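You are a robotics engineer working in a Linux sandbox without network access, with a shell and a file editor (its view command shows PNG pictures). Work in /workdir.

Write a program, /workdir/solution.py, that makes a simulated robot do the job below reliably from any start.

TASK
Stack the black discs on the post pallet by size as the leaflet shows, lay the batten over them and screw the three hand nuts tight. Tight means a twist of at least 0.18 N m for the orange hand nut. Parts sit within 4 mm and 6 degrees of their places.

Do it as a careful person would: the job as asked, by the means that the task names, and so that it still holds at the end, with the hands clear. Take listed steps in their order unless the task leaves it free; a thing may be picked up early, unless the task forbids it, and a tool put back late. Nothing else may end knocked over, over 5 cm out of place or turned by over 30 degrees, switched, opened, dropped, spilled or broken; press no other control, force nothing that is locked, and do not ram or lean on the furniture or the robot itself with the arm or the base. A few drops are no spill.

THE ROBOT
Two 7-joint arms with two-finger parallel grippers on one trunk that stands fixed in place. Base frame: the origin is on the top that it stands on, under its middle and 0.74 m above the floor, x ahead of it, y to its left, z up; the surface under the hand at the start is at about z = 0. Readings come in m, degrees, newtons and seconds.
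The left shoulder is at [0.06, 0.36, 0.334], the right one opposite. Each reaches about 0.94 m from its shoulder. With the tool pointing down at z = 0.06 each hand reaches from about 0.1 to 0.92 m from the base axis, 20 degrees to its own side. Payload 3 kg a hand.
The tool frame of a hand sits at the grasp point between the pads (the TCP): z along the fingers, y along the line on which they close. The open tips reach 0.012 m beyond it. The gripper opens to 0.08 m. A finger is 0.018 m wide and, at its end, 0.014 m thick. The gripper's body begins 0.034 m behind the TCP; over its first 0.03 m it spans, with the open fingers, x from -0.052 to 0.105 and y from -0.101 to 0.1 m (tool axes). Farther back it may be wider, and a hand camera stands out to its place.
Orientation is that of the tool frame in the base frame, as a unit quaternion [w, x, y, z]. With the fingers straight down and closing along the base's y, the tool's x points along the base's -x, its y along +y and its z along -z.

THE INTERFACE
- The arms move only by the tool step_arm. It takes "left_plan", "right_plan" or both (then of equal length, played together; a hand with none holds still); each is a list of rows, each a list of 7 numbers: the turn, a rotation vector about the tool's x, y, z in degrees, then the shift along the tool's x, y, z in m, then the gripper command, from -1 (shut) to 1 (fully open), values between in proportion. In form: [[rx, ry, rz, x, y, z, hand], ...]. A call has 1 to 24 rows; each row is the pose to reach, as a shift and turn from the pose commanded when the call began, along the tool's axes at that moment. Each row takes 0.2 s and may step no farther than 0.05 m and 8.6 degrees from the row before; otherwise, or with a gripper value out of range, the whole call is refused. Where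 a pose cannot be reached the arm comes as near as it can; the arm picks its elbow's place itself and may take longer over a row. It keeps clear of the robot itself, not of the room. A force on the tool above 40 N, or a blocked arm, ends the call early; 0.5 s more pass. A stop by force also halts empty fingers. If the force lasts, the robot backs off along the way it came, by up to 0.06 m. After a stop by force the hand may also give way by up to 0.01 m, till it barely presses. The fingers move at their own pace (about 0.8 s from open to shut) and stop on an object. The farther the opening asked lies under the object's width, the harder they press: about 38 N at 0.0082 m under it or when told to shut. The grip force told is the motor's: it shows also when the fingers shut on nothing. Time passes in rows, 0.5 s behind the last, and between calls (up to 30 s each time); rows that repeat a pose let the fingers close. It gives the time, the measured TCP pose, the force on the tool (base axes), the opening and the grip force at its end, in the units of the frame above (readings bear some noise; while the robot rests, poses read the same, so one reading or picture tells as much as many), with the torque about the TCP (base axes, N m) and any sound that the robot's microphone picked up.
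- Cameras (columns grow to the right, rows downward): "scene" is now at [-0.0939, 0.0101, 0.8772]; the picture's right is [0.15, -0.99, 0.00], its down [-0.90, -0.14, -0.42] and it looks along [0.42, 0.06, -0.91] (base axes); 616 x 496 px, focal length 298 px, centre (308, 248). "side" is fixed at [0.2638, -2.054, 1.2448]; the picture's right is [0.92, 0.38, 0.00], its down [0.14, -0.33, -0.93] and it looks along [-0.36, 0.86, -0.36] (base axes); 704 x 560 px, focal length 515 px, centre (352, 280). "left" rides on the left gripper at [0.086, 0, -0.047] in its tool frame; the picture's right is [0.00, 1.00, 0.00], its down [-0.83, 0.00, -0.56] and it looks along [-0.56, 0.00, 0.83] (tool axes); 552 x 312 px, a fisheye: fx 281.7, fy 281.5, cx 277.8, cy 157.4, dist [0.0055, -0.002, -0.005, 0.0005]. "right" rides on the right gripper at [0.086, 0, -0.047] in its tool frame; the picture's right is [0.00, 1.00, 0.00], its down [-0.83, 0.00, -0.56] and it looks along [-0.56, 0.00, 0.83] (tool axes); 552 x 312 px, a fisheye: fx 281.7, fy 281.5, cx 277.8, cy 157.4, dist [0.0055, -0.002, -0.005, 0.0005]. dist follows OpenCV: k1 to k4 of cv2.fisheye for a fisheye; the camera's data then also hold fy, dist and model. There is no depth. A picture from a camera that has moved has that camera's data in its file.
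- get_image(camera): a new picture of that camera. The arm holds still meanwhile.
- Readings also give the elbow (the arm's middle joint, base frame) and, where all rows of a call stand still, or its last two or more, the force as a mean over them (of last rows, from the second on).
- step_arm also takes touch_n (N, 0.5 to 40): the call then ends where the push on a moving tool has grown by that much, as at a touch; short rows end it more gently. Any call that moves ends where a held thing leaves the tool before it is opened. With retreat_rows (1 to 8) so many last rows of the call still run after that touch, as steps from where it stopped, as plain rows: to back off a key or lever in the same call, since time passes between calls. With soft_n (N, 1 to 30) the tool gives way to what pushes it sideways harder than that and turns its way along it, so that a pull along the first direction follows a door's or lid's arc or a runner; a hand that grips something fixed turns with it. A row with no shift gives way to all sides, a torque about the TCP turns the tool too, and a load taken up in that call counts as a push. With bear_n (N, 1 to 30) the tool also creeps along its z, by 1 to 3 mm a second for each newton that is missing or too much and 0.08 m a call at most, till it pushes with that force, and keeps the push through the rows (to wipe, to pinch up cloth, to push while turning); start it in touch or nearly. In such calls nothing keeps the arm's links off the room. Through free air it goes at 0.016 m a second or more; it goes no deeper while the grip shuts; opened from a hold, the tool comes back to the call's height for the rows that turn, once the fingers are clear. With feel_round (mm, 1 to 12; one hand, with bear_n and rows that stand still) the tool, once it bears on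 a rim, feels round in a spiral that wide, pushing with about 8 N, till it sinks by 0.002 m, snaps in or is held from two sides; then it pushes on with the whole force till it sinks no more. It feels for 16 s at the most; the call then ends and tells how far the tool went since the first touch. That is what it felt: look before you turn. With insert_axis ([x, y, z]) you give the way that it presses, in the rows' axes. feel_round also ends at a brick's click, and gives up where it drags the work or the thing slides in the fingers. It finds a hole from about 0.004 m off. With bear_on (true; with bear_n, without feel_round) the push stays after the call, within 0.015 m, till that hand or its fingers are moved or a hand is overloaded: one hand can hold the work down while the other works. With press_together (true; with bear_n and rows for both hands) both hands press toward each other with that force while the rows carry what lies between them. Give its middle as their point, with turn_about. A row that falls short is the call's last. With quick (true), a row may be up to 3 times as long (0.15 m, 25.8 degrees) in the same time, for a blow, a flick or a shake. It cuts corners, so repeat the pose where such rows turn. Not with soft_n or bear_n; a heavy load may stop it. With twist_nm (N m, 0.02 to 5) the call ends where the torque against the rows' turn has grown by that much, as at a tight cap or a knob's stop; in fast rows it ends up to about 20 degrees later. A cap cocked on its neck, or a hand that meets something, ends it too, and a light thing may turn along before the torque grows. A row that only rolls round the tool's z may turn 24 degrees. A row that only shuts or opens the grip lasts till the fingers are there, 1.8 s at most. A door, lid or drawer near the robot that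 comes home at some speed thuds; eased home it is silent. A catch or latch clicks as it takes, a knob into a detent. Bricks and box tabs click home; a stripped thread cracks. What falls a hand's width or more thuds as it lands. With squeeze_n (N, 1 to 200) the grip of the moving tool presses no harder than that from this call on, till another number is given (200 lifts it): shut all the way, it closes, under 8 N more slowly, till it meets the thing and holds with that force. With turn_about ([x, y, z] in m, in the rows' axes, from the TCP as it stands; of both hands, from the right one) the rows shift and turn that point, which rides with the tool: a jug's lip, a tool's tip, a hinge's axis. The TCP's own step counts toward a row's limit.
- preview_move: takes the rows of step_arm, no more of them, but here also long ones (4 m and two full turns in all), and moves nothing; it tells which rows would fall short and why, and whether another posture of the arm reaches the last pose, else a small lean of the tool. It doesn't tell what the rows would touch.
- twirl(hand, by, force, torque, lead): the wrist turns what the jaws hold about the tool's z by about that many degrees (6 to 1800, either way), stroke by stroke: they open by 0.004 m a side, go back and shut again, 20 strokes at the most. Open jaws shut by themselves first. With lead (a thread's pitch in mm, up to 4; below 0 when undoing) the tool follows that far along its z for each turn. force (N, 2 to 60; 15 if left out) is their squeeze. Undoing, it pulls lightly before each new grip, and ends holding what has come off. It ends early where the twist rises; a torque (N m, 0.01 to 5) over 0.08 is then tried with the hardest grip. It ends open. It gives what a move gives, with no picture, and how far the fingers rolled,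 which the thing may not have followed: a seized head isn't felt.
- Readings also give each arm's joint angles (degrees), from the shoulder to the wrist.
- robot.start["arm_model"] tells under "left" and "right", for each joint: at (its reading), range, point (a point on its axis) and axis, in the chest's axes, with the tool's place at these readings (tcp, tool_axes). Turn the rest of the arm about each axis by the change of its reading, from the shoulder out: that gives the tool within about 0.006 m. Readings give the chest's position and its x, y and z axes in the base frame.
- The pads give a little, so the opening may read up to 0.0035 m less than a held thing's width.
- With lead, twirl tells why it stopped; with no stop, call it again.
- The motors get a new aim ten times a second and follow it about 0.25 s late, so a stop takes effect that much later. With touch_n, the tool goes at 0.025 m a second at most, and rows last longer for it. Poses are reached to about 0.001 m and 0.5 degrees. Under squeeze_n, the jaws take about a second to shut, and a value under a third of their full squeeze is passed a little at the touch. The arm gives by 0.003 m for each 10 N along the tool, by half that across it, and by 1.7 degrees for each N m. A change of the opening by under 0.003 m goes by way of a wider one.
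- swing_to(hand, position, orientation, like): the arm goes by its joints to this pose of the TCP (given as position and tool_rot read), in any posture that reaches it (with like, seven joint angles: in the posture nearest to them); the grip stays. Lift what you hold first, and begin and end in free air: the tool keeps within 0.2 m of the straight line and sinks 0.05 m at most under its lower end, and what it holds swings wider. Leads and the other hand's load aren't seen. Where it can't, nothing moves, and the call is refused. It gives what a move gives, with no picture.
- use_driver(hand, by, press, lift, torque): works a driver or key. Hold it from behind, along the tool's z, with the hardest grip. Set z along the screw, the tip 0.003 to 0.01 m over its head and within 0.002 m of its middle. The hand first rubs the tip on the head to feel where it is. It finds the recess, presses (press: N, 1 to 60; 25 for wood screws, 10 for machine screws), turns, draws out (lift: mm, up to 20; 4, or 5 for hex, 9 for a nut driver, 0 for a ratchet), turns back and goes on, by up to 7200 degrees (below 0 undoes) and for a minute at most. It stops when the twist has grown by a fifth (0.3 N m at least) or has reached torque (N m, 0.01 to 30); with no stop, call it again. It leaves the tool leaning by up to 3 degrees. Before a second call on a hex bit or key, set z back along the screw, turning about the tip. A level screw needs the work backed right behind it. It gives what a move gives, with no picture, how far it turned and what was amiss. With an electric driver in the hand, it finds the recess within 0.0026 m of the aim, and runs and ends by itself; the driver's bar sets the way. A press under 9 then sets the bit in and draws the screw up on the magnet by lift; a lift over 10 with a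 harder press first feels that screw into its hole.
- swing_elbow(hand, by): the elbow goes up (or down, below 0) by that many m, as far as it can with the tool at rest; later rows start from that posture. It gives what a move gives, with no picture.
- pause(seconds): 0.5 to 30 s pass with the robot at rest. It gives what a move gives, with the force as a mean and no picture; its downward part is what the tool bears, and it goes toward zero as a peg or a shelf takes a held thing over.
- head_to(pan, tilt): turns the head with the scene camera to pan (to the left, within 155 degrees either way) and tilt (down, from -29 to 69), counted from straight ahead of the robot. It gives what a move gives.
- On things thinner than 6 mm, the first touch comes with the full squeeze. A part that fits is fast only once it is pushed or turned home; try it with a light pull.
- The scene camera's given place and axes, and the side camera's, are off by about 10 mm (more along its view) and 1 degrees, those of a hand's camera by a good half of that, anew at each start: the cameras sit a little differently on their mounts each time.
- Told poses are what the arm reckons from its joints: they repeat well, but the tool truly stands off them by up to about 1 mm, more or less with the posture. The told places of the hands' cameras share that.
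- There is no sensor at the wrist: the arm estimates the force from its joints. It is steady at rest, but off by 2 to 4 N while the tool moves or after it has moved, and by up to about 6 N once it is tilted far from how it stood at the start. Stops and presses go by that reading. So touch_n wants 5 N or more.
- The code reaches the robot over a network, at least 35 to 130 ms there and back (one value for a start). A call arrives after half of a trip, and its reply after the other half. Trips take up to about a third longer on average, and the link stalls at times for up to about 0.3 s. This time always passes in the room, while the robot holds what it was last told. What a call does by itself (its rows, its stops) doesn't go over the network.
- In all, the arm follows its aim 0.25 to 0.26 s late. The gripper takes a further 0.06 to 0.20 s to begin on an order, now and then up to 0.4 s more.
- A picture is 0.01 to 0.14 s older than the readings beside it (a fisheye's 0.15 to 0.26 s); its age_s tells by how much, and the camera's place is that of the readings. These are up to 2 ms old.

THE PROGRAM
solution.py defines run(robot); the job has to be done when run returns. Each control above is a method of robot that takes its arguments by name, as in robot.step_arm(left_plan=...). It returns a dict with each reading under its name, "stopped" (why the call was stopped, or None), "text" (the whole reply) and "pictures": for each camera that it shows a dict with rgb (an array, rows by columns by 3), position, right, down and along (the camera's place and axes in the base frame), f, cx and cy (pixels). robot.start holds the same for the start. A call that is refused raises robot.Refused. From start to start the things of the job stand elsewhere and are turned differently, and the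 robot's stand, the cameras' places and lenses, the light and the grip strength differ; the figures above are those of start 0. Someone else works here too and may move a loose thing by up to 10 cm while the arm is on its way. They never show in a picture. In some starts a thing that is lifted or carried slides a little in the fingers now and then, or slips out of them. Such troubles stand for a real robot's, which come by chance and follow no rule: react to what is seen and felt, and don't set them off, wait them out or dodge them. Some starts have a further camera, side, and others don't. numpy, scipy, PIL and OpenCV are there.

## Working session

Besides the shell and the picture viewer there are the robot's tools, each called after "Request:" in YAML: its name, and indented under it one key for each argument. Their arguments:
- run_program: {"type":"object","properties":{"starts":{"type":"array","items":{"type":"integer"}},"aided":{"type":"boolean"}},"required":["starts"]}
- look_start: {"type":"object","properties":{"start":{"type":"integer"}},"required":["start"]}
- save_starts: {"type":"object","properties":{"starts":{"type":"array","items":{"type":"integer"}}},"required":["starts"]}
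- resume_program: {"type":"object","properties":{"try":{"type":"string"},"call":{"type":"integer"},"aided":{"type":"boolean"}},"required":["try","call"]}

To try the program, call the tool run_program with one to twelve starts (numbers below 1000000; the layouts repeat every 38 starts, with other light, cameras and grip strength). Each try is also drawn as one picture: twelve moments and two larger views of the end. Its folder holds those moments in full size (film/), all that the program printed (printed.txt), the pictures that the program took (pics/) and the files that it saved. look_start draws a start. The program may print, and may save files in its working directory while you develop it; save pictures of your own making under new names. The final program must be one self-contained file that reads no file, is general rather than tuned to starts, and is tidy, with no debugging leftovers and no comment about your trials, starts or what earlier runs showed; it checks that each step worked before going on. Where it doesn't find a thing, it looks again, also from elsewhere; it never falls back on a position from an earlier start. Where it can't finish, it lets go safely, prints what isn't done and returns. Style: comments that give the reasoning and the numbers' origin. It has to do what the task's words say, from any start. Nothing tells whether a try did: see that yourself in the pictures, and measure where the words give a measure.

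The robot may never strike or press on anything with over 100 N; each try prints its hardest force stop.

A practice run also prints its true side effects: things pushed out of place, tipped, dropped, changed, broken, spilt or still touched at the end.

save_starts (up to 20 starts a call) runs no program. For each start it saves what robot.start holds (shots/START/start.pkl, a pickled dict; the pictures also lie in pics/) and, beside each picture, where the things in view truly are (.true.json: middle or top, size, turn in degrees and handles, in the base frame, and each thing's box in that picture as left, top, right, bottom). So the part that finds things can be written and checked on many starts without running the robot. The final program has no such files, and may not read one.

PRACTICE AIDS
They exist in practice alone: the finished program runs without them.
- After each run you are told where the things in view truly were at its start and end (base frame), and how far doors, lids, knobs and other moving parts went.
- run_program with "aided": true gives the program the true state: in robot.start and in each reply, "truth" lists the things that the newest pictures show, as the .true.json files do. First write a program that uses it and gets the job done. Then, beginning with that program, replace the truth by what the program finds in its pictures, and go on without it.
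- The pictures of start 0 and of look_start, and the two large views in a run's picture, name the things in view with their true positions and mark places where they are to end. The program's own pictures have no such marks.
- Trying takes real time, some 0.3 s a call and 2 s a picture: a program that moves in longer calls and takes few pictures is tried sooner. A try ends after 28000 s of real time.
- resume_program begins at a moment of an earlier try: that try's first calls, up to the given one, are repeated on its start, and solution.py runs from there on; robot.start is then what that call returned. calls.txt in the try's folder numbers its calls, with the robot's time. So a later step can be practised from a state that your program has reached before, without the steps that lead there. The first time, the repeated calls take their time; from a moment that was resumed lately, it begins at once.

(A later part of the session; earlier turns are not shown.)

```bash
cd /workdir && cat src/c_motion.py src/d_shot.py
```

```text
# ---------------------------------------------------------------------------------------------
# Moving the arms
# ---------------------------------------------------------------------------------------------

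# With the tool down and the elbow up, the elbow's stop keeps the TCP 0.30 from the shoulder's
# axis, and the arm is straight at 0.79.
PLAIN_REACH = (0.315, 0.765)
TWIST_RANGE = (-195, 105)                   # the last joint's range, less a margin
SAFE_Z = 0.34                               # fingers and load clear the leaflet from here up
PARK = {hand: (np.array([0.06, 0.76 * SIDE[hand], 0.42]), down(90 * SIDE[hand])) for hand in HANDS}
PARKED = {hand: plain_posture(hand, *PARK[hand]) for hand in HANDS}
TOUCH_N = 7                                 # the force reading is off by up to 4 N while moving
NO_LOAD = np.zeros((0, 4))
FEET = np.concatenate([TRUNK] + [placed(ARM_FOOT, shoulder(hand), np.eye(3)) for hand in HANDS])


class Setback(Exception):
    """A step did not work out; it may be worth another try."""


def reach_of(hand, xy):
    """Distance and bearing of a place from the shoulder's axis."""
    x, y = (np.asarray(xy)[..., :2] - shoulder(hand)[:2]).T
    return np.hypot(x, y), np.degrees(np.arctan2(y, x))


def out_of_reach(hand, xy, margin=0.0):
    """How far a place lies outside the ring that the hand reaches in the plain posture."""
    reach = reach_of(hand, xy)[0]
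    return np.maximum(PLAIN_REACH[0] + margin - reach, reach - PLAIN_REACH[1] + margin).clip(0)


def twist_of(hand, xy, yaw):
    """The last joint's angle in the plain posture."""
    return wrap(SIDE[hand] * (yaw - reach_of(hand, xy)[1]) + 45) - 45


def can_twist(hand, xy, yaw):
    return TWIST_RANGE[0] < twist_of(hand, xy, yaw) < TWIST_RANGE[1]


def to_polar(hand, P, R):
    """A pose as (reach, bearing, z, twist, tilt): straight lines in these go round the arm's own
    column and never turn the last joint past its stops."""
    tilt = np.degrees(np.arctan2(R[2, 0], -R[2, 2]))
    return np.array([*reach_of(hand, P), P[2], twist_of(hand, P, yaw_of(R)), tilt])


def from_polar(hand, polar):
    reach, bearing, z, twist, tilt = polar
    return at(shoulder(hand) + reach * turn(bearing)[:, 0], z), down(bearing + SIDE[hand] * twist, tilt)


def angle_between(A, B):
    return np.degrees(Rotation.from_matrix(A.T @ B).magnitude())


def way_in(hand, P, R):
    """Poses that a hand passes as it comes down to one near the table."""
    reach, bearing, z, twist, tilt = to_polar(hand, P, R)
    return [from_polar(hand, (np.clip(reach, *PLAIN_REACH), bearing, z + more, twist, tilt)) for more in (0, 0.035, 0.07, 0.10)]


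def polar_line(hand, a, b, stride):
    """Poses from a to b, one for each row, starting and ending at half speed."""
    sweep = np.radians(abs(b[1] - a[1])) * max(a[0], b[0])
    length = norm([sweep, b[0] - a[0], b[2] - a[2]])
    angle = abs(b[1] - a[1] + SIDE[hand] * (b[3] - a[3])) + abs(b[4] - a[4])
    count = int(np.ceil(max(length / stride, angle / 8.0) - 0.02))
    shares = (np.arange(count) + 0.5) / max(count, 1)
    return [from_polar(hand, a + (b - a) * share) for share in (*shares, 1.0)] if count else []


def first_roomy(options, room_of, ample=0.02, least=0.007):
    """The first option with ample room, else the roomiest if that will do, else None."""
    best = None
    for option in options:
        room = room_of(option)
        if room >= ample:
            return option
        if room >= least:
            best, least = option, room
    return best


class Arms:
    """Moves the hands to poses in the base frame, round the things that it is told of."""

    def __init__(self, robot):
        self.robot = robot
        self.reading = robot.start
        self.aim = {hand: self.pose(hand) for hand in HANDS}       # rows count from this pose
        self.jaws = {hand: 0.08 for hand in HANDS}                 # the opening asked for
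        self.load = {hand: NO_LOAD for hand in HANDS}              # balls in the tool's frame

    def pose(self, hand):
        w, x, y, z = self.reading[hand + '_tool_rot']
        return np.array(self.reading[hand + '_position']), Rotation.from_quat([x, y, z, w]).as_matrix()

    def joints(self, hand):
        return np.radians(self.reading[hand + '_joint angles'])

    def opening(self, hand):
        return self.reading[hand + '_opening']

    def is_plain(self, hand):
        """Whether the arm is so near the plain posture that rows take it where that one would go."""
        plain = plain_posture(hand, *self.pose(hand))
        return plain is not None and abs(plain - self.joints(hand)).max() < 0.9

    def torque(self, hand):
        """The torque about the upright that the tool meets."""
        return self.reading[hand + '_wrist_torque'][2]

    def note(self, hand, reading, aim=None):
        """Keeps a reply. Returns whether the hand got to its aim; if not, it goes on from where it is."""
        self.reading = reading
        P, R = self.pose(hand)
        there = (aim is not None and not reading['stopped']
                 and norm(P - aim[0]) < 0.004 and angle_between(R, aim[1]) < 2)
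        self.aim[hand] = aim if there else (P, R)
        return there

    def follow(self, hand, poses, **options):
        """Plays poses as rows. Twenty rows of 8 degrees keep a call under half a turn."""
        for first in range(0, len(poses), 20):
            P0, R0 = self.aim[hand]
            rows = [[*Rotation.from_matrix(R0.T @ R).as_rotvec(degrees=True), *(R0.T @ (P - P0)),
                     self.jaws[hand] / 0.04 - 1] for P, R in poses[first:first + 20]]
            reading = self.robot.step_arm(**{hand + '_plan': np.array(rows).tolist()}, **options)
            if not self.note(hand, reading, poses[first + len(rows) - 1]):
                return False
        return True

    def straight(self, hand, P, R=None, stride=0.03, **options):
        P0, R0 = self.aim[hand]
        R = R0 if R is None else R
        count = max(1, int(np.ceil(max(norm(P - P0) / stride, angle_between(R0, R) / 8.0))))
        swing = Rotation.from_matrix(R0.T @ R).as_rotvec()
        return self.follow(hand, [(P0 + (P - P0) * share, R0 @ Rotation.from_rotvec(swing * share).as_matrix())
                                  for share in np.arange(1, count + 1) / count], **options)

    def rise(self, hand, z):
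        P = self.aim[hand][0]
        return P[2] >= z or self.straight(hand, at(P, z))

    def lower(self, hand, z, stride=0.004):
        """Straight down to a height, slowly and feeling for a touch. Returns whether the way was free."""
        return self.straight(hand, at(self.aim[hand][0], z), stride=stride, touch_n=TOUCH_N)

    def settle(self, hand, xy):
        """Takes out a sideways miss. The joints stick, so it is no use going for less than 0.0006."""
        for _ in range(3):
            miss = at(xy - self.pose(hand)[0][:2], 0)
            if norm(miss) > 0.0006:
                self.straight(hand, self.aim[hand][0] + miss)

    def roll(self, hand, by, step, opening, sink=0.0, **options):
        """Sets the jaws, then turns the tool about its own z and sinks along it. Returns the angle turned."""
        P, R = self.aim[hand]
        count = int(np.ceil(abs(by) / step))
        shares = np.arange(0 if opening != self.jaws[hand] else 1, count + 1) / count
        self.jaws[hand] = opening
        rows = [[0.0, 0.0, by * share, 0.0, 0.0, sink * share, opening / 0.04 - 1] for share in shares]
        before = self.joints(hand)[6]
        reading = self.robot.step_arm(**{hand + '_plan': np.array(rows).tolist()}, **options)
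        self.note(hand, reading, (P + sink * R[:, 2], R @ turn(by)))
        return np.degrees(before - self.joints(hand)[6]) * SIDE[hand]

    def grip(self, hand, opening, **options):
        self.jaws[hand] = float(np.clip(opening, 0, 0.08))
        self.follow(hand, [self.aim[hand]], **options)

    def swing(self, hand, P, R, q):
        """Goes by the joints to a pose, in the posture q. Returns whether it got there."""
        x, y, z, w = Rotation.from_matrix(R).as_quat().tolist()
        try:
            reading = self.robot.swing_to(hand=hand, position=P.tolist(), orientation=[w, x, y, z],
                                          like=np.degrees(q).tolist())
        except self.robot.Refused:
            return False
        return self.note(hand, reading, (P, R))

    def clearance(self, hand, q, things, opening=None):
        """How far the arm in the postures q, with its load, stays from the robot and from the things."""
        tool = link_frames(hand, q)[-1]
        tips = placed(np.concatenate([fingers(opening or self.jaws[hand] or self.opening(hand)), self.load[hand]]), *tool)
        links = np.concatenate(arm_balls(hand, q)[2:], -2)
        # The fingers go where they are sent to within 0.002; the rest gets 0.005 more room.
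        # The other arm is parked whenever this one works.
        return np.min([robot_gap(hand, q, PARKED[OTHER[hand]]), room_gap(links, things),
                       (links[..., 2] - links[..., 3]).min(-1) - SIZE['batten'][1],
                       room_gap(tips, things) + 0.005, gap(tips, FEET) + 0.005], 0)

    def path_clearance(self, hand, poses, things, opening=None):
        q = [plain_posture(hand, P, R) for P, R in poses]
        if any(posture is None for posture in q):
            return -1.0
        return self.clearance(hand, np.array(q), things, opening).min()

    def way_to(self, hand, P, R, things):
        """Poses that lead up, across and down to a pose in the plain posture, or None.

        The first choice is just over the posts, in case someone has shifted the pallet."""
        start, goal = to_polar(hand, *self.aim[hand]), to_polar(hand, P, R)
        stride = 0.03 if len(self.load[hand]) else 0.045

        def way_at(height, nearest, farthest):
            corners = np.array([start] * 4 + [goal] * 4)
            corners[1:7, 0] = corners[1:7, 0].clip(nearest)             # near its column an arm has little room to rise
            corners[2:6, 2] = corners[2:6, 2].clip(height)
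            corners[3:5, 0] = corners[3:5, 0].clip(None, farthest)      # drawn in, it passes in front of the leaflet
            return [pose for a, b in zip(corners, corners[1:]) for pose in polar_line(hand, a, b, stride)] + [(P, R)]

        ways = (way_at(height, nearest, farthest) for nearest in (PLAIN_REACH[0], 0)
                for height in (0.16, 0.24, SAFE_Z, 0.10, 0.06) for farthest in (1, 0.42))
        ends = self.path_clearance(hand, [self.aim[hand], (P, R)], things)
        return first_roomy(ways, lambda way: self.path_clearance(hand, way, things), np.clip(ends - 0.002, 0.006, 0.03), 0.006)

    def go(self, hand, way):
        if way is None:
            raise Setback('no free way for the %s hand' % hand)
        if not self.follow(hand, way):
            raise Setback('the %s hand did not get through (%s)' % (hand, self.reading['stopped']))

    def travel(self, hand, P, R, things):
        way = self.way_to(hand, P, R, things)
        if way is None and not len(self.load[hand]):        # it may take one height to get out and another to get in
            self.go(hand, self.way_to(hand, *self.stage(hand), things))
            way = self.way_to(hand, P, R, things)
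        self.go(hand, way)

    def best_posture(self, hand, P, R, hover_z, things, opening):
        """The best posture of any kind for going down to a pose: (merit, clearance, posture above it)."""
        def rated(z):
            q = postures(hand, at(P, z), R, 3.0)
            q = q[(play_of(q) > 0.05) & (abs(q[:, 2]) < 1.6)]
            room = self.clearance(hand, q, things, opening) if len(q) else np.zeros(0)
            return q, room, np.minimum(room, 0.025) + 0.1 * play_of(q).clip(0, 0.2) - 0.002 * abs(q[:, [2, 4]]).sum(1)

        (low, low_room, low_merit), (high, high_room, high_merit) = rated(P[2]), rated(hover_z)
        if not (len(low) and len(high)):
            return -1.0, -1.0, None
        # The rows go from the one posture to the other only if these are much alike.
        merit = np.minimum(low_merit[:, None], high_merit) - 0.03 * norm(low[:, None] - high, axis=2)
        i, j = np.unravel_index(merit.argmax(), merit.shape)
        return merit[i, j], min(low_room[i], high_room[j]), high[j]

    def kept_posture_clearance(self, hand, poses, things):
        """The clearance along poses for an arm that keeps to the like of its present posture."""
        chain = [self.joints(hand)]
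        for P, R in poses:
            options = postures(hand, P, R)
            options = options[play_of(options) > 0.06]
            jump = norm(options - chain[-1], axis=1)
            if not len(options) or jump.min() > 0.3:
                return -1.0
            chain.append(options[jump.argmin()])
        return self.clearance(hand, np.array(chain[1:]), things).min()

    def joint_way(self, hand, free, cramped, things):
        """Postures from a free one to a cramped one, by the roomiest of many detours near the latter."""
        detours = cramped + np.random.default_rng(0).normal(0, 0.25, (150, 7))
        detours = detours.clip(JOINT_RANGE[:, 0] + 0.1, JOINT_RANGE[:, 1] - 0.1)
        ways = np.concatenate([np.linspace(free, detours, 13, axis=1)[:, 1:],
                               np.linspace(detours, cramped, 7, axis=1)[:, 1:]], 1)
        room = np.array([self.clearance(hand, way, things) for way in ways])
        room = np.minimum(room, link_frames(hand, ways)[-1][0][..., 2] - 0.03)
        best = (((0.06 - room).clip(0) ** 3).sum(1) + 1e-5 * norm(detours - cramped, axis=1)).argmin()
        if room[best].min() < 0.002:
            raise Setback('no free way to or from a cramped place')
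        return [free, *ways[best, 3:12:4], cramped]

    def swing_through(self, hand, way):
        """Swings from posture to posture; short swings keep to the line that was checked."""
        if not all(self.swing(hand, *link_frames(hand, q)[-1], q) for q in way):
            raise Setback('the %s arm could not change its posture' % hand)

    def stage(self, hand):
        """A free pose ahead of the arm's column, high enough for changes of posture."""
        bearing = np.clip(SIDE[hand] * reach_of(hand, self.aim[hand][0])[1], -30, 60) * SIDE[hand]
        return from_polar(hand, (0.40, bearing, 0.30, -90, 0))

    def straighten(self, hand, things):
        """Brings an empty hand's arm back into the plain posture; over many rows its elbow drifts."""
        if not self.is_plain(hand):
            way = self.joint_way(hand, plain_posture(hand, *self.stage(hand)), self.joints(hand), things)
            self.swing_through(hand, way[-2::-1])
        plain = plain_posture(hand, *self.aim[hand])
        if plain is not None and self.aim[hand][0][2] > 0.15 and abs(plain - self.joints(hand)).max() > 0.3:
            self.swing(hand, *self.aim[hand], plain)


# ---------------------------------------------------------------------------------------------
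# Pictures, and fitting known outlines to them
# ---------------------------------------------------------------------------------------------

def told_mount(picture, P, R):
    """A hand camera's turn (rotation vector) and place in the tool's frame, as the robot tells them."""
    axes = np.array([picture['right'], picture['down'], picture['along']]).T
    return np.array([*Rotation.from_matrix(R.T @ axes).as_rotvec(), *(R.T @ (picture['position'] - P))])


def circle(radius, count=48):
    angle = np.linspace(0, 2 * np.pi, count, endpoint=False)
    return radius * np.stack([np.cos(angle), np.sin(angle), 0 * angle], 1)


def box(x, y, z):
    """Points all over a box; with a fisheye, its corners alone would not span its picture."""
    return np.stack(np.meshgrid(*[np.linspace(*ends, 7) for ends in (x, y, z)]), -1).reshape(-1, 3)


def grid(x, y, z, pitch):
    """Points on a level plane, with x along the columns and y along the rows."""
    X, Y = np.meshgrid(np.arange(x[0], x[1] + pitch / 2, pitch), np.arange(y[0], y[1] + pitch / 2, pitch))
    return np.stack([X, Y, np.full_like(X, z)], -1)


def sample(image, pixels):
    pixels = np.asarray(pixels, np.float32)
    flat = pixels.reshape(len(pixels), -1, 2)
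    return cv2.remap(image, flat, None, cv2.INTER_LINEAR, borderMode=cv2.BORDER_REPLICATE).reshape(pixels.shape[:-1])


class Shot:
    """A picture from a hand's camera, with the pose of that hand.

    The mount is shared by all shots of a hand, so that calibrating it corrects earlier shots too."""

    def __init__(self, picture, pose, opening, mount):
        self.pose, self.mount = pose, mount
        self.focal, self.centre = np.array([picture['f'], picture['fy']]), np.array([picture['cx'], picture['cy']])
        self.distortion = [*picture['dist'][::-1], 1.0]
        # Logarithms make contrasts the same in any light; the 10 keeps the grain down in the dark.
        red, green, blue = np.log(cv2.GaussianBlur(picture['rgb'].astype(np.float32), (0, 0), 0.7) + 10).transpose(2, 0, 1)
        self.light, self.redness, self.paleness = (red + green) / 2, red - green, blue - red
        self.fingers = [box((-0.012, 0.012), side * (opening / 2 + np.array(y)), z) @ pose[1].T + pose[0]
                        for side in (1, -1) for y, z in (((-0.002, 0.018), (-0.012, 0.013)), ((0.002, 0.030), (-0.04, -0.005)))]

    def camera(self):
        P, R = self.pose
        return P + R @ self.mount[3:], R @ Rotation.from_rotvec(self.mount[:3]).as_matrix()

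    def project(self, points):
        origin, axes = self.camera()
        local = (points - origin) @ axes
        aside = norm(local[..., :2], axis=-1) + 1e-12
        angle = np.arctan2(aside, local[..., 2])
        bent = angle * np.polyval(self.distortion, np.minimum(angle, 1.3) ** 2)      # 1.3 rad lies past the corners
        return self.centre + self.focal * local[..., :2] * (bent / aside)[..., None]

    def clear_of(self, bodies=(), margin=2):
        """Which pixels show neither the fingers nor these convex bodies (each given as points)."""
        mask = np.zeros(self.light.shape, np.float32)
        mask[3:-3, 3:-3] = 1
        for body in (*self.fingers, *bodies):
            hull = cv2.convexHull(self.project(body).round().astype(np.int32))
            cv2.fillConvexPoly(mask, hull, 0)
            cv2.polylines(mask, [hull], True, 0, 2 * margin)
        return mask


def find_edges(shot, image, points, onward, reach, line=False):
    """Looks across an outline that runs counterclockwise, up to reach pixels to either side, for where
    the image rises outward most steeply, or for a thin dark line.

    Returns the pixels found, the outline's normals in the picture and how strong each find is."""
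    pixels = shot.project(points)
    along = shot.project(points + 1e-5 * onward) - pixels
    along /= norm(along, axis=1, keepdims=True)
    normals = np.stack([-along[:, 1], along[:, 0]], 1)
    steps = np.arange(-reach - 2.5, reach + 2.6, 0.5)
    across = pixels[:, None] + steps[:, None] * normals[:, None]
    profile = sum(sample(image, across + shift * along[:, None]) for shift in (-1, 0, 1)) / 3
    if line:
        response = np.minimum(profile[:, :-8], profile[:, 8:]) - profile[:, 4:-4]
    else:
        response = profile[:, 6:-2] - profile[:, 2:-6]
    steps = steps[4:-4]
    best = 1 + (response * (1 - 0.3 * (steps / reach) ** 2))[:, 1:-1].argmax(1)       # near finds are likelier
    before, peak, after = (response[np.arange(len(best)), best + i] for i in (-1, 0, 1))
    between = ((after - before) / (2 * np.maximum(2 * peak - before - after, 1e-6))).clip(-1, 1)
    return pixels + (steps[best] + 0.5 * between)[:, None] * normals, normals, peak
```

```bash
cd /workdir && cat src/f_parts.py dev_log.py dev_run.py
```

```text
# ---------------------------------------------------------------------------------------------
# Finding the loose parts and the leaflet
# ---------------------------------------------------------------------------------------------

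TABLE = ((-0.06, 0.76), (-0.78, 0.78))       # the extent of the table top in x and y
BATTEN_HOLE = 0.0055                         # radius
NUT_HUB = 0.005                              # a nut's lobed head stands on a narrow hub this high


def outline_of(kind):
    """A part's outline from above, counterclockwise: points, and the way onward at each."""
    radius = SIZE[kind][0] / 2
    if kind == 'batten':
        along, across = np.linspace(-1, 1, 50) * (BATTEN_LENGTH / 2 - 0.004), np.linspace(-1, 1, 10) * (radius - 0.004)
        half = [(x, -radius, 0, 1, 0, 0) for x in along] + [(BATTEN_LENGTH / 2, y, 0, 0, 1, 0) for y in across]
        whole = np.concatenate([half, np.negative(half)])
        return whole[:, :3], whole[:, 3:]
    points = circle(radius, 72)
    if kind == 'nut':                         # six lobes, with hollows 0.0028 deep between them
        points *= 1 - 0.0014 / radius * (1 - np.cos(6 * np.radians(np.arange(0, 360, 5))))[:, None]
    onward = np.roll(points, -1, 0) - np.roll(points, 1, 0)
    return points, onward / norm(onward, axis=1, keepdims=True)


def bodies_of(things):
    """Convex sets of points that cover these things, to hide them in a shot."""
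    bodies = []
    for thing in things:
        if thing.kind == 'leaflet':
            length, depth, height = np.add(LEAFLET_SIZE, 0.03)
            points = box((-length / 2, length / 2), (-depth / 2, depth / 2), (0, height))
            points[:, 1] *= 1.1 - points[:, 2] / height
        elif thing.kind == 'pallet':
            points = box(*[(-side / 2 - 0.003, side / 2 + 0.003) for side in DECK_SIZE], (0, DECK_Z))
            bodies += posts_of(thing)
        else:                                 # 0.001 wider, for the play of a part on its post
            rim, onward = outline_of(thing.kind)
            rim = (rim + 0.001 * np.cross(onward, UP))[::3]
            points = np.concatenate([rim, rim + SIZE[thing.kind][1] * UP])
        bodies.append(thing.to_base(points))
    return bodies


@dataclass
class Sighting:
    part: Thing
    swell: float             # by how much the outline seen lies outside the part's own
    likeness: float          # the share of the outline in view along which an edge was found
    in_view: float           # the share of the outline that is in view
    distance: float          # from the camera


def fit_part(shot, part, reaches, clear):
    """Fits a part's silhouette to the shot, looking for it within each of these reaches (pixels) in turn."""
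    points, onward = outline_of(part.kind)
    outward = np.cross(onward, UP)
    rim = len(points)
    if part.kind == 'batten':                 # seen from near, its ends are out of the picture but its holes are not
        points = np.concatenate([points] + [circle(BATTEN_HOLE, 24) + (x, 0, 0) for x in POST_X])
        onward = np.concatenate([onward] + [np.cross(UP, circle(1.0, 24))] * 3)
        outward = np.concatenate([outward, np.zeros((72, 3))])
    image, least = (shot.light, 0.12) if part.kind in DISCS else (-shot.redness, 0.05)
    origin, swell = shot.camera()[0], 0.0
    # What a step costs, against a miss of one pixel: 0.001 in x and y, a degree of yaw, 0.001 of swell.
    cost = np.diag([0.05, 0.05, 1e3 if part.kind in DISCS else 0.05, 0.05])
    for reach in reaches:
        # The silhouette follows the foot of the sides that face the camera, and the top of the others.
        on_top = ((part.to_own(origin) - points) * outward).sum(1) <= 0
        level = np.where(on_top, SIZE[part.kind][1], NUT_HUB * (part.kind == 'nut'))
        outline = part.to_base(points + swell * outward + level[:, None] * UP)
        ways, expected = onward @ turn(part.yaw).T, shot.project(outline)
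        pixels, normals, strength = find_edges(shot, image, outline, ways, reach)
        strong = strength > least
        if len(points) > rim:
            pixels[rim:], _, strength = find_edges(shot, shot.light, outline[rim:], ways[rim:], reach)
            strong[rim:] = strength > 0.08
        in_view = sample(clear, expected) > 0.99
        used = in_view & strong & (sample(clear, pixels) > 0.99)
        if used.sum() < 8:
            return Sighting(part, 0.0, 0.0, in_view.mean(), norm(at(part.xy, part.z) - origin))
        off = ((pixels - expected) * normals).sum(1) + 0.5       # in the logarithm, blur draws an edge to its dark side
        moves = ((0.001, 0, 0), (0, 0.001, 0), np.radians(np.cross(UP, outline - at(part.xy, 0))),
                 0.001 * outward @ turn(part.yaw).T)
        slopes = np.stack([((shot.project(outline + 0.01 * np.array(move)) - expected) * normals).sum(1) * 100
                           for move in moves], 1)
        weight = used * 1.0
        for _ in range(6):                                        # stray edges lose their weight
            step = np.linalg.solve(slopes.T @ (weight[:, None] * slopes) + cost ** 2, slopes.T @ (weight * off))
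            miss = off - slopes @ step
            weight = used / (1 + (miss / (0.25 * reach)) ** 2)
        part, swell = replace(part, xy=part.xy + 0.001 * step[:2], yaw=part.yaw + step[2]), swell + 0.001 * step[3]
    return Sighting(part, swell, (used & (abs(miss) < 1.3)).sum() / in_view.sum(), in_view.mean(),
                    norm(at(part.xy, part.z) - origin))


def disc_like(radius):
    return min(DISCS, key=lambda kind: abs(SIZE[kind][0] / 2 - radius))


def sight_part(shot, guess, clear):
    """Fits a part whose place is known to within 0.006; a disc's size and a nut's yaw are open."""
    reach = max(3.0, 0.006 * shot.focal[0] / norm(at(guess.xy, guess.z) - shot.camera()[0]))
    sighting = fit_part(shot, guess, (reach, reach / 2 + 1), clear)
    part = sighting.part
    if part.kind in DISCS:
        trials = [replace(part, kind=disc_like(SIZE[part.kind][0] / 2 + sighting.swell))]
    else:
        trials = [replace(part, yaw=part.yaw + more) for more in ((0, 20, 40) if part.kind == 'nut' else (0,))]
    return max((fit_part(shot, trial, (reach / 3 + 2, 3, 2), clear) for trial in trials), key=lambda s: s.likeness)


def is_sound(sighting, in_view=0.6):
    """Sizes differ by 0.005 in radius; blur shrinks or swells an outline by up to a pixel."""
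    return (sighting.likeness > 0.78 and sighting.in_view >= in_view
            and abs(sighting.swell) < 0.0012 + sighting.distance / 280)


def find_parts(shot, hidden, z=0.0):
    """All parts that a shot shows lying at a height: dark and red patches whose outlines fit."""
    pitch = 0.002
    points = grid(*TABLE, z + 0.008, pitch)
    pixels = shot.project(points)
    clear = shot.clear_of(hidden)
    valid = (sample(clear, pixels) > 0.99) & (norm((points - shot.camera()[0])[..., :2], axis=-1) < 0.48)
    if valid.sum() < 1000:
        return []
    light, redness = (seen - np.median(seen[valid]) for seen in (sample(shot.light, pixels), sample(shot.redness, pixels)))
    guesses = []
    for darker in (0.6, 1.0, 1.5):            # the darker levels tell a disc from the hand's shadow round it
        patches = valid & (light < -darker) & (redness < 0.15)
        patches = cv2.morphologyEx(patches.astype(np.uint8), cv2.MORPH_CLOSE, np.ones((5, 5), np.uint8))
        depth = cv2.distanceTransform(patches, cv2.DIST_L2, 5) * pitch
        peaks = (depth == cv2.dilate(depth, np.ones((15, 15)))) & (depth > 0.014) & (depth < 0.038)
        for row, column in np.argwhere(peaks):
            around = circle((depth[row, column] + 0.015) / pitch)[None, :, :2] + (column, row)
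            if sample(patches, around).mean() < 0.3:
                guesses.append(Thing(disc_like(depth[row, column]), points[row, column, :2]))
    patches = cv2.morphologyEx((valid & (redness > 0.17)).astype(np.uint8), cv2.MORPH_OPEN, np.ones((3, 3), np.uint8))
    for contour in cv2.findContours(patches, cv2.RETR_EXTERNAL, cv2.CHAIN_APPROX_SIMPLE)[0]:
        middle, sides, angle = cv2.minAreaRect(contour)
        xy = points[0, 0, :2] + pitch * np.array(middle)
        if 0.02 < pitch * min(sides) and pitch * max(sides) < 0.07:
            guesses.append(Thing('nut', xy))
        elif 0.025 < pitch * min(sides) < 0.07 and 0.12 < pitch * max(sides) < 0.3:
            # If an end is out of view, the middle lies off the patch's, one way or the other.
            yaw, missing = angle + 90 * (sides[1] > sides[0]), BATTEN_LENGTH - pitch * max(sides)
            guesses += [Thing('batten', xy + way * missing / 2 * turn(yaw)[:2, 0], yaw)
                        for way in ((1, -1) if missing > 0.008 else (0,))]
    found, tried = [], []
    for guess in guesses:
        if not any(norm(guess.xy - xy) < 0.006 for xy in tried):
            tried.append(guess.xy)
            found.append(sight_part(shot, replace(guess, z=z), clear))
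    return best_of([sighting for sighting in found if is_sound(sighting)])


def best_of(sightings):
    """Of sightings that overlap, the nearest and clearest."""
    kept = []
    for one in sorted(sightings, key=lambda s: s.distance / (s.likeness * s.in_view)):
        if all(distance_from(other.part, at(one.part.xy, 0)) > 0.005 for other in kept):
            kept.append(one)
    return kept


def count_discs(shot, xy, kind):
    """How many discs sit on a post: below the top one's far rim the picture is dark, above it not."""
    rim = outline_of(kind)[0]
    away = xy - shot.camera()[0][:2]
    rim = rim[rim[:, :2] @ away > 0.5 * norm(rim[0]) * norm(away)]
    levels = DECK_Z + (np.arange(COUNT[kind] + 2) + 0.5) * SIZE[kind][1]
    light = sample(shot.light, shot.project(rim + at(xy, 0) + levels[:, None, None] * UP))
    steps = np.median(np.diff(light, axis=0), axis=1)
    return steps.argmax() + 1 if steps.max() > 0.45 else 0       # the step at a rim is 0.75 to 2, at print under 0.3


def find_leaflet(shots):
    """The leaflet's place: where its face toward the cameras is white along its border and its surroundings are not."""
    length, depth, height = LEAFLET_SIZE
    slope = np.hypot(height, depth / 2)

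    def border(inset):
        """Points along the foot and the two sides of the face; up is measured along its slope."""
        spots = [(x, inset) for x in np.linspace(-0.45, 0.45, 12) * length]
        spots += [(side * (length / 2 - inset), up) for side in (1, -1) for up in np.linspace(0.1, 0.9, 6) * slope]
        x, up = np.transpose(spots)
        return np.stack([x, -depth / 2 * (1 - up / slope), height * up / slope], 1)

    views = []
    for shot in shots:
        clear = shot.clear_of()
        table = shot.project(grid(*TABLE, 0, 0.02))
        on_table = sample(clear, table) > 0.99
        paler, lighter = (image - np.median(sample(image, table)[on_table]) for image in (shot.paleness, shot.light))
        white = cv2.morphologyEx(((paler > 0.22) & (lighter > -0.5)).astype(np.float32), cv2.MORPH_CLOSE, np.ones((5, 5)))
        views.append((shot, cv2.GaussianBlur(white, (0, 0), 1.5), clear))

    def score(places, inset):
        total = np.zeros(len(places))
        for shot, white, clear in views:
            inside, outside = (shot.project(border(way) @ np.swapaxes(turn(places[:, 2]), 1, 2)
                                            + (places * [1, 1, 0])[:, None]) for way in (inset, -inset))
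            total += ((sample(white, inside) - sample(white, outside)) * sample(clear, inside) * sample(clear, outside)).sum(1)
        return total

    # It stands to be read from the robot, so its length lies across x.
    places = np.stack(np.meshgrid(np.arange(0.25, 0.76, 0.025), np.arange(-0.5, 0.51, 0.025), np.arange(-130, -49, 10)), -1)
    for inset, step in ((0.025, (0.008, 0.008, 2.5)), (0.012, (0.003, 0.003, 1.0)), (0.007, (0, 0, 0))):
        places = places.reshape(-1, 3)
        scores = score(places, inset)
        best = places[scores.argmax()]
        places = best + np.stack(np.meshgrid(*[np.arange(-4, 5) * size for size in step]), -1)
    return Thing('leaflet', best[:2], best[2]) if scores.max() > 10 else None
import pickle,time as _t
np.set_printoptions(precision=4, suppress=True, linewidth=200)
class Logged:
    """dev wrapper: logs every call"""
    def __init__(s,robot):
        s.r=robot; s.start=robot.start; s.Refused=robot.Refused; s.f=open('log.txt','w'); s.n=0; s.t=0
    def say(s,*x): print('   #',*x,file=s.f,flush=True)
    def __getattr__(s,name):
        def call(**kw):
            h=kw.get('hand') or kw.get('camera') or ('left' if 'left_plan' in kw else 'right')
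            short={k:(len(v) if k.endswith('plan') else v) for k,v in kw.items() if k not in('position','orientation','like','hand','camera')}
            t0=_t.time()
            try: r=getattr(s.r,name)(**kw)
            except s.Refused as e:
                print('REFUSED',name,h,np.array(kw.get('position',[])),np.array(kw.get('like',[])).round(),e,file=s.f,flush=True); raise
            s.n+=1; print('[%.1f]'%(_t.time()-t0),end=' ',file=s.f)
            if h+'_position' in r:
                print(s.n,round(r['time'],1),name,h[0],short,np.array(r[h+'_position']),'F',r[h+'_contact_force'],'w',r[h+'_opening'],np.array(r[h+'_joint angles']).round().astype(int),r['stopped'] or '',r.get('sound') or '',file=s.f,flush=True)
                if name=='twirl' or 'feel_round' in kw or 'twist_nm' in kw or 'sound' in r['text'] or 'short' in r['text']: s.say(' | '.join(l for l in r['text'].split('\n') if not l.startswith(('left','right','chest','head','time','stopped'))),r[h+'_wrist_torque'])
            else: print(s.n,name,h[0],file=s.f,flush=True)
            return r
        return call


_run=run
def run(robot):
    R=Logged(robot); META=[]; out=open('out.txt','w'); last={}
    def say(*x): print(R.n,'%.0f'%last.get('t',0),*x,file=out,flush=True); R.say(*x)
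    def after(cls,name,fn):
        old=getattr(cls,name)
        def new(*a,**k):
            r=old(*a,**k); fn(r,*a); return r
        setattr(cls,name,new)
    gi=R.__getattr__('get_image')
    def get_image(**k):
        r=gi(**k); last['r']=r; return r
    R.get_image=get_image
    def shot(sh,t,h):
        last['t']=t.arms.reading['time']; p=last['r']['pictures'][h]
        META.append(dict(n=R.n,h=h,pic={k:v for k,v in p.items() if k!='rgb'},pose=sh.pose,opening=t.arms.opening(h),mount=sh.mount.copy(),truth=last['r'].get('truth'),
             things=[(o.kind,o.xy,o.yaw,o.z) for o in t.things()],mounted=[(o.kind,o.xy,o.yaw,o.z) for o in t.mounted]))
        pickle.dump(META,open('meta.pkl','wb'))
    after(Table,'shoot',shot)
    def found(r,t,*a):
        pickle.dump((t.prints,t.mounts),open('prints.pkl','wb')); say('pallet',t.pallet.xy,round(t.pallet.yaw,1),'leaflet',t.leaflet.xy)
    after(Table,'find_all',found)
    after(Table,'list_parts',lambda r,t,s: say('missing',[t.missing(k) for k in COUNT],[(p.kind,p.xy) for p in t.loose if p.z]))
    g=globals(); ap=align_print; sp=sight_part
    def align(*a):
        r=ap(*a); last['like']=max(r[0],last.get('like',0)); last['was']=last.get('was') or a[1]; return r
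    g['align_print']=align
    def loc(r,t,h,*a):
        w=last.pop('was'); say('  locate',h[0],'%.2f'%last.pop('like'),'shift',((t.pallet.xy-w.xy)*1000).round(1),'%.1f'%(t.pallet.yaw-w.yaw),'yaw %.1f'%t.pallet.yaw)
    after(Table,'locate_pallet',loc)
    def sight(sh,guess,clear):
        r=sp(sh,guess,clear); last['s']='%s d%s sw%.1f like%.2f view%.2f'%(r.part.kind,((r.part.xy-guess.xy)*1000).round(1),r.swell*1000,r.likeness,r.in_view); return r
    g['sight_part']=sight
    op=Job.pick
    def pick(j,gr):
        say('pick',gr.hand,gr.part.kind,gr.part.xy,to_polar(gr.hand,gr.P,gr.R).round(2),'final' if gr.final else 'cramped' if gr.posture is not None else 'shift')
        try: op(j,gr)
        finally: say('  seen',last.get('s'),'w',j.arms.opening(gr.hand))
    Job.pick=pick
    after(Job,'slide_in_hand',lambda r,j,s: say('  slide %.1f'%(r*1000),last['s']))
    after(Table,'shows',lambda r,t,s,seat: say('  shows',name_of(seat),r,'' if seat.kind in DISCS else last['s']))
    after(Job,'stroke',lambda r,j,h,seat,by,step: step<24 and say('  stroke',h[0],round(r),'total',round(j.turned[seat]),'T',j.arms.torque(h),j.arms.reading['stopped']))
    after(Job,'tighten',lambda r,j,seat: say('tight',name_of(seat),round(j.turned[seat])))
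    og=Arms.grip
    def grip(a,h,w,**k):
        T=a.torque(h); og(a,h,w,**k)
        if w==NUT_OPENING: say('  drop %.2f'%(T-a.torque(h)))
    Arms.grip=grip
    import builtins
    def pr(*x,**k):
        if not k: say('PRINT',*x)
        builtins.print(*x,**k)
    g['print']=pr
    _run(R)
```

```bash
cd /workdir && for s in 0 12 21 9 26 5; do echo == $s; head -22 runs/026_start$s/out.txt | cut -c1-170; done; ls runs/026_start0 runs/026_start0/pics | head -80
```

```text
== 0
66 134 missing [0, 0, 0, 0, 0] []
66 134 pallet [0.4181 0.0993] -82.2 leaflet [0.683 0.095]
66 134 pick left large [0.4905 0.3278] [ 0.43 -4.28  0.02 49.28  0.  ] final
73 143   seen large d[-0.8  0.3] sw-1.0 like0.96 view1.00 w 0.0589
76 152   locate l 0.97 shift [-0.   0.5] 0.0 yaw -82.2
76 152   slide -1.2 large d[1.5 0.4] sw-0.0 like1.00 view0.38
87 174   locate l 0.49 shift [0. 0.] 0.0 yaw -82.2
90 178   locate l 0.46 shift [0. 0.] 0.0 yaw -82.2
93 183   locate l 0.36 shift [0. 0.] 0.0 yaw -82.2
96 188   locate l 0.45 shift [0. 0.] 0.0 yaw -82.2
99 194   locate l 0.25 shift [0. 0.] 0.0 yaw -82.2
99 194 PRINT put on large disc 1: the pallet is not to be seen
103 200   locate l 0.49 shift [0. 0.] 0.0 yaw -82.2
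106 204   locate l 0.45 shift [0. 0.] 0.0 yaw -82.2
109 209   locate l 0.36 shift [0. 0.] 0.0 yaw -82.2
112 214   locate l 0.43 shift [0. 0.] 0.0 yaw -82.2
115 219   locate l 0.25 shift [0. 0.] 0.0 yaw -82.2
115 219 PRINT put on large disc 1: the pallet is not to be seen
118 224   locate l 0.49 shift [0. 0.] 0.0 yaw -82.2
121 228   locate l 0.46 shift [0. 0.] 0.0 yaw -82.2
124 233   locate l 0.35 shift [0. 0.] 0.0 yaw -82.2
127 238   locate l 0.44 shift [0. 0.] 0.0 yaw -82.2
== 12
78 163 missing [0, 0, 0, 0, 0] []
78 163 pallet [0.2803 0.1997] -90.1 leaflet [0.555 0.144]
78 163 pick right large [ 0.2182 -0.0143] [ 0.38 65.4   0.02 20.4   0.  ] final
84 183   seen large d[0. 0.] sw0.0 like0.00 view1.00 w 0.0801
84 183 PRINT put on large disc 1: it is no longer where it was
91 198   locate r 0.96 shift [-0.5  0.1] -0.1 yaw -90.2
91 198   shows large disc 1 False 
124 262 missing [0, 0, 0, 0, 0] []
124 262 pick right large [ 0.1854 -0.0826] [ 0.3  65.68  0.02 65.68  0.  ] shift
135 282   seen large d[-1.1  0. ] sw-0.8 like0.96 view1.00 w 0.0588
143 282 pick right large [ 0.2    -0.0401] [ 0.35 66.36  0.02 66.36  0.  ] final
151 312   seen large d[-0.   0.1] sw-0.7 like1.00 view1.00 w 0.0591
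154 323   locate r 0.95 shift [0.3 0.4] 0.1 yaw -90.1
154 323   slide -0.9 large d[ 1.4 -0.2] sw0.3 like0.96 view0.39
162 336   locate r 0.70 shift [0. 0.] 0.0 yaw -90.1
163 336 PRINT put on large disc 1: the right hand did not get through (None)
166 340   locate r 0.71 shift [0. 0.] 0.0 yaw -90.1
167 340 PRINT put on large disc 1: the right hand did not get through (None)
170 346   locate r 0.73 shift [0. 0.] 0.0 yaw -90.1
171 346 PRINT put on large disc 1: the right hand did not get through (None)
174 350   locate r 0.70 shift [0. 0.] 0.0 yaw -90.1
175 350 PRINT put on large disc 1: the right hand did not get through (None)
== 21
67 137 missing [0, 0, 0, 0, 0] []
67 137 pallet [0.43   0.0804] -91.4 leaflet [0.675 0.12 ]
67 137 pick left large [ 0.3179 -0.1442] [  0.57 -62.91   0.02  47.91   0.  ] final
74 146   seen large d[-0.8  1.2] sw-1.0 like0.96 view1.00 w 0.0587
78 158   locate l 0.97 shift [-0.2  0.2] -0.0 yaw -91.4
78 158   slide -1.1 large d[0.1 0.2] sw-1.4 like0.96 view0.75
89 179   locate l 0.54 shift [0. 0.] 0.0 yaw -91.4
92 183   locate l 0.53 shift [0. 0.] 0.0 yaw -91.4
95 188   locate l 0.40 shift [0. 0.] 0.0 yaw -91.4
98 193   locate l 0.48 shift [0. 0.] 0.0 yaw -91.4
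101 199   locate l 0.32 shift [0. 0.] 0.0 yaw -91.4
101 199 PRINT put on large disc 1: the pallet is not to be seen
105 205   locate l 0.53 shift [0. 0.] 0.0 yaw -91.4
108 209   locate l 0.51 shift [0. 0.] 0.0 yaw -91.4
111 214   locate l 0.40 shift [0. 0.] 0.0 yaw -91.4
114 219   locate l 0.47 shift [0. 0.] 0.0 yaw -91.4
117 224   locate l 0.30 shift [0. 0.] 0.0 yaw -91.4
117 224 PRINT put on large disc 1: the pallet is not to be seen
120 229   locate l 0.54 shift [0. 0.] 0.0 yaw -91.4
123 233   locate l 0.52 shift [0. 0.] 0.0 yaw -91.4
126 238   locate l 0.42 shift [0. 0.] 0.0 yaw -91.4
129 243   locate l 0.47 shift [0. 0.] 0.0 yaw -91.4
== 9
69 140 missing [0, 0, 0, 0, 0] []
69 140 pallet [0.3822 0.0736] 58.7 leaflet [0.666 0.008]
69 140 pick left large [ 0.3137 -0.1534] [   0.57  -63.71    0.02 -176.29    0.  ] final
78 156   seen large d[ 0.8 -0.2] sw-0.7 like1.00 view1.00 w 0.0585
81 166   locate l 0.99 shift [-0.1  0.3] 0.0 yaw 58.7
81 166   slide -0.9 large d[-1.   0.7] sw-0.0 like0.96 view0.39
92 188   locate l 0.59 shift [0. 0.] 0.0 yaw 58.7
95 192   locate l 0.58 shift [0. 0.] 0.0 yaw 58.7
98 197   locate l 0.45 shift [0. 0.] 0.0 yaw 58.7
101 202   locate l 0.58 shift [0. 0.] 0.0 yaw 58.7
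104 208   locate l 0.35 shift [0. 0.] 0.0 yaw 58.7
104 208 PRINT put on large disc 1: the pallet is not to be seen
107 213   locate l 0.59 shift [0. 0.] 0.0 yaw 58.7
110 218   locate l 0.59 shift [0. 0.] 0.0 yaw 58.7
113 222   locate l 0.43 shift [0. 0.] 0.0 yaw 58.7
116 227   locate l 0.59 shift [0. 0.] 0.0 yaw 58.7
119 233   locate l 0.33 shift [0. 0.] 0.0 yaw 58.7
119 233 PRINT put on large disc 1: the pallet is not to be seen
122 238   locate l 0.62 shift [0. 0.] 0.0 yaw 58.7
125 243   locate l 0.55 shift [0. 0.] 0.0 yaw 58.7
128 247   locate l 0.46 shift [0. 0.] 0.0 yaw 58.7
131 253   locate l 0.56 shift [0. 0.] 0.0 yaw 58.7
== 26
65 135 missing [0, 0, 0, 0, 0] []
65 135 pallet [ 0.3018 -0.0839] -91.4 leaflet [ 0.55  -0.136]
65 135 pick left large [0.3656 0.1535] [  0.37 -34.05   0.02  64.05   0.  ] final
72 144   seen large d[-0.5 -0.1] sw-0.7 like0.99 view1.00 w 0.0585
75 153   locate l 0.97 shift [0.5 0.3] 0.0 yaw -91.3
75 153   slide -0.8 large d[-0.2  0.2] sw-1.2 like0.84 view0.62
82 163   locate l 0.62 shift [0. 0.] 0.0 yaw -91.3
85 167   locate l 0.61 shift [0. 0.] 0.0 yaw -91.3
88 172   locate l 0.44 shift [0. 0.] 0.0 yaw -91.3
91 177   locate l 0.55 shift [0. 0.] 0.0 yaw -91.3
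94 182   locate l 0.39 shift [0. 0.] 0.0 yaw -91.3
94 182 PRINT put on large disc 1: the pallet is not to be seen
97 187   locate l 0.62 shift [0. 0.] 0.0 yaw -91.3
100 192   locate l 0.62 shift [0. 0.] 0.0 yaw -91.3
103 196   locate l 0.46 shift [0. 0.] 0.0 yaw -91.3
106 201   locate l 0.55 shift [0. 0.] 0.0 yaw -91.3
109 207   locate l 0.40 shift [0. 0.] 0.0 yaw -91.3
109 207 PRINT put on large disc 1: the pallet is not to be seen
112 212   locate l 0.62 shift [0. 0.] 0.0 yaw -91.3
115 216   locate l 0.61 shift [0. 0.] 0.0 yaw -91.3
118 220   locate l 0.43 shift [0. 0.] 0.0 yaw -91.3
121 225   locate l 0.54 shift [0. 0.] 0.0 yaw -91.3
== 5
66 136 missing [0, 0, 0, 0, 0] []
66 136 pallet [ 0.4559 -0.0224] -88.3 leaflet [ 0.673 -0.003]
66 136 pick left large [ 0.3745 -0.2443] [  0.68 -62.5    0.02  17.5    0.  ] final
73 145   seen large d[-0.5  0.1] sw-0.8 like0.99 view1.00 w 0.0577
76 156   locate l 0.98 shift [0.1 0.2] 0.0 yaw -88.2
76 156   slide 4.0 medium d[-5.2 -0. ] sw3.5 like0.74 view0.54
76 156 PRINT put on large disc 1: it has slid in the fingers
83 168   locate l 0.98 shift [ 0.2 -0.4] -0.0 yaw -88.2
83 168   shows large disc 1 False 
111 217 missing [0, 0, 0, 0, 0] []
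111 217 pick right large [0.3601 0.2001] [ 0.64 61.82  0.02 16.82  0.  ] final
118 223   seen large d[-0.8 -0.1] sw-0.9 like1.00 view1.00 w 0.0585
121 232   locate r 0.93 shift [-0.4  0.2] -0.0 yaw -88.2
121 232   slide -1.0 large d[-0.   0.3] sw-1.3 like0.93 view0.60
134 257   locate r 0.44 shift [0. 0.] 0.0 yaw -88.2
137 261   locate r 0.44 shift [0. 0.] 0.0 yaw -88.2
140 265   locate r 0.31 shift [0. 0.] 0.0 yaw -88.2
143 270   locate r 0.40 shift [0. 0.] 0.0 yaw -88.2
146 276   locate r 0.27 shift [0. 0.] 0.0 yaw -88.2
146 276 PRINT put on large disc 1: the pallet is not to be seen
150 282   locate r 0.44 shift [0. 0.] 0.0 yaw -88.2
153 286   locate r 0.43 shift [0. 0.] 0.0 yaw -88.2
runs/026_start0:
calls.txt
film
film.png
log.txt
meta.pkl
out.txt
pics
printed.txt
prints.pkl
solution.py

runs/026_start0/pics:
000_left.json
000_left.png
000_right.json
000_right.png
000_scene.json
000_scene.png
000_side.json
000_side.png
014_left.json
014_left.png
018_left.json
018_left.png
022_left.json
022_left.png
025_left.json
025_left.png
034_right.json
034_right.png
038_right.json
038_right.png
042_right.json
042_right.png
045_right.json
045_right.png
050_right.json
050_right.png
054_right.json
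054_right.png
058_right.json
058_right.png
061_right.json
061_right.png
072_left.json
072_left.png
076_left.json
076_left.png
079_left.json
079_left.png
083_left.json
083_left.png
087_left.json
087_left.png
095_left.json
095_left.png
108_left.json
108_left.png
112_left.json
112_left.png
115_left.json
115_left.png
119_left.json
119_left.png
122_left.json
122_left.png
127_left.json
127_left.png
130_left.json
130_left.png
133_left.json
133_left.png
137_left.json
137_left.png
140_left.json
140_left.png
144_left.json
144_left.png
147_left.json
```

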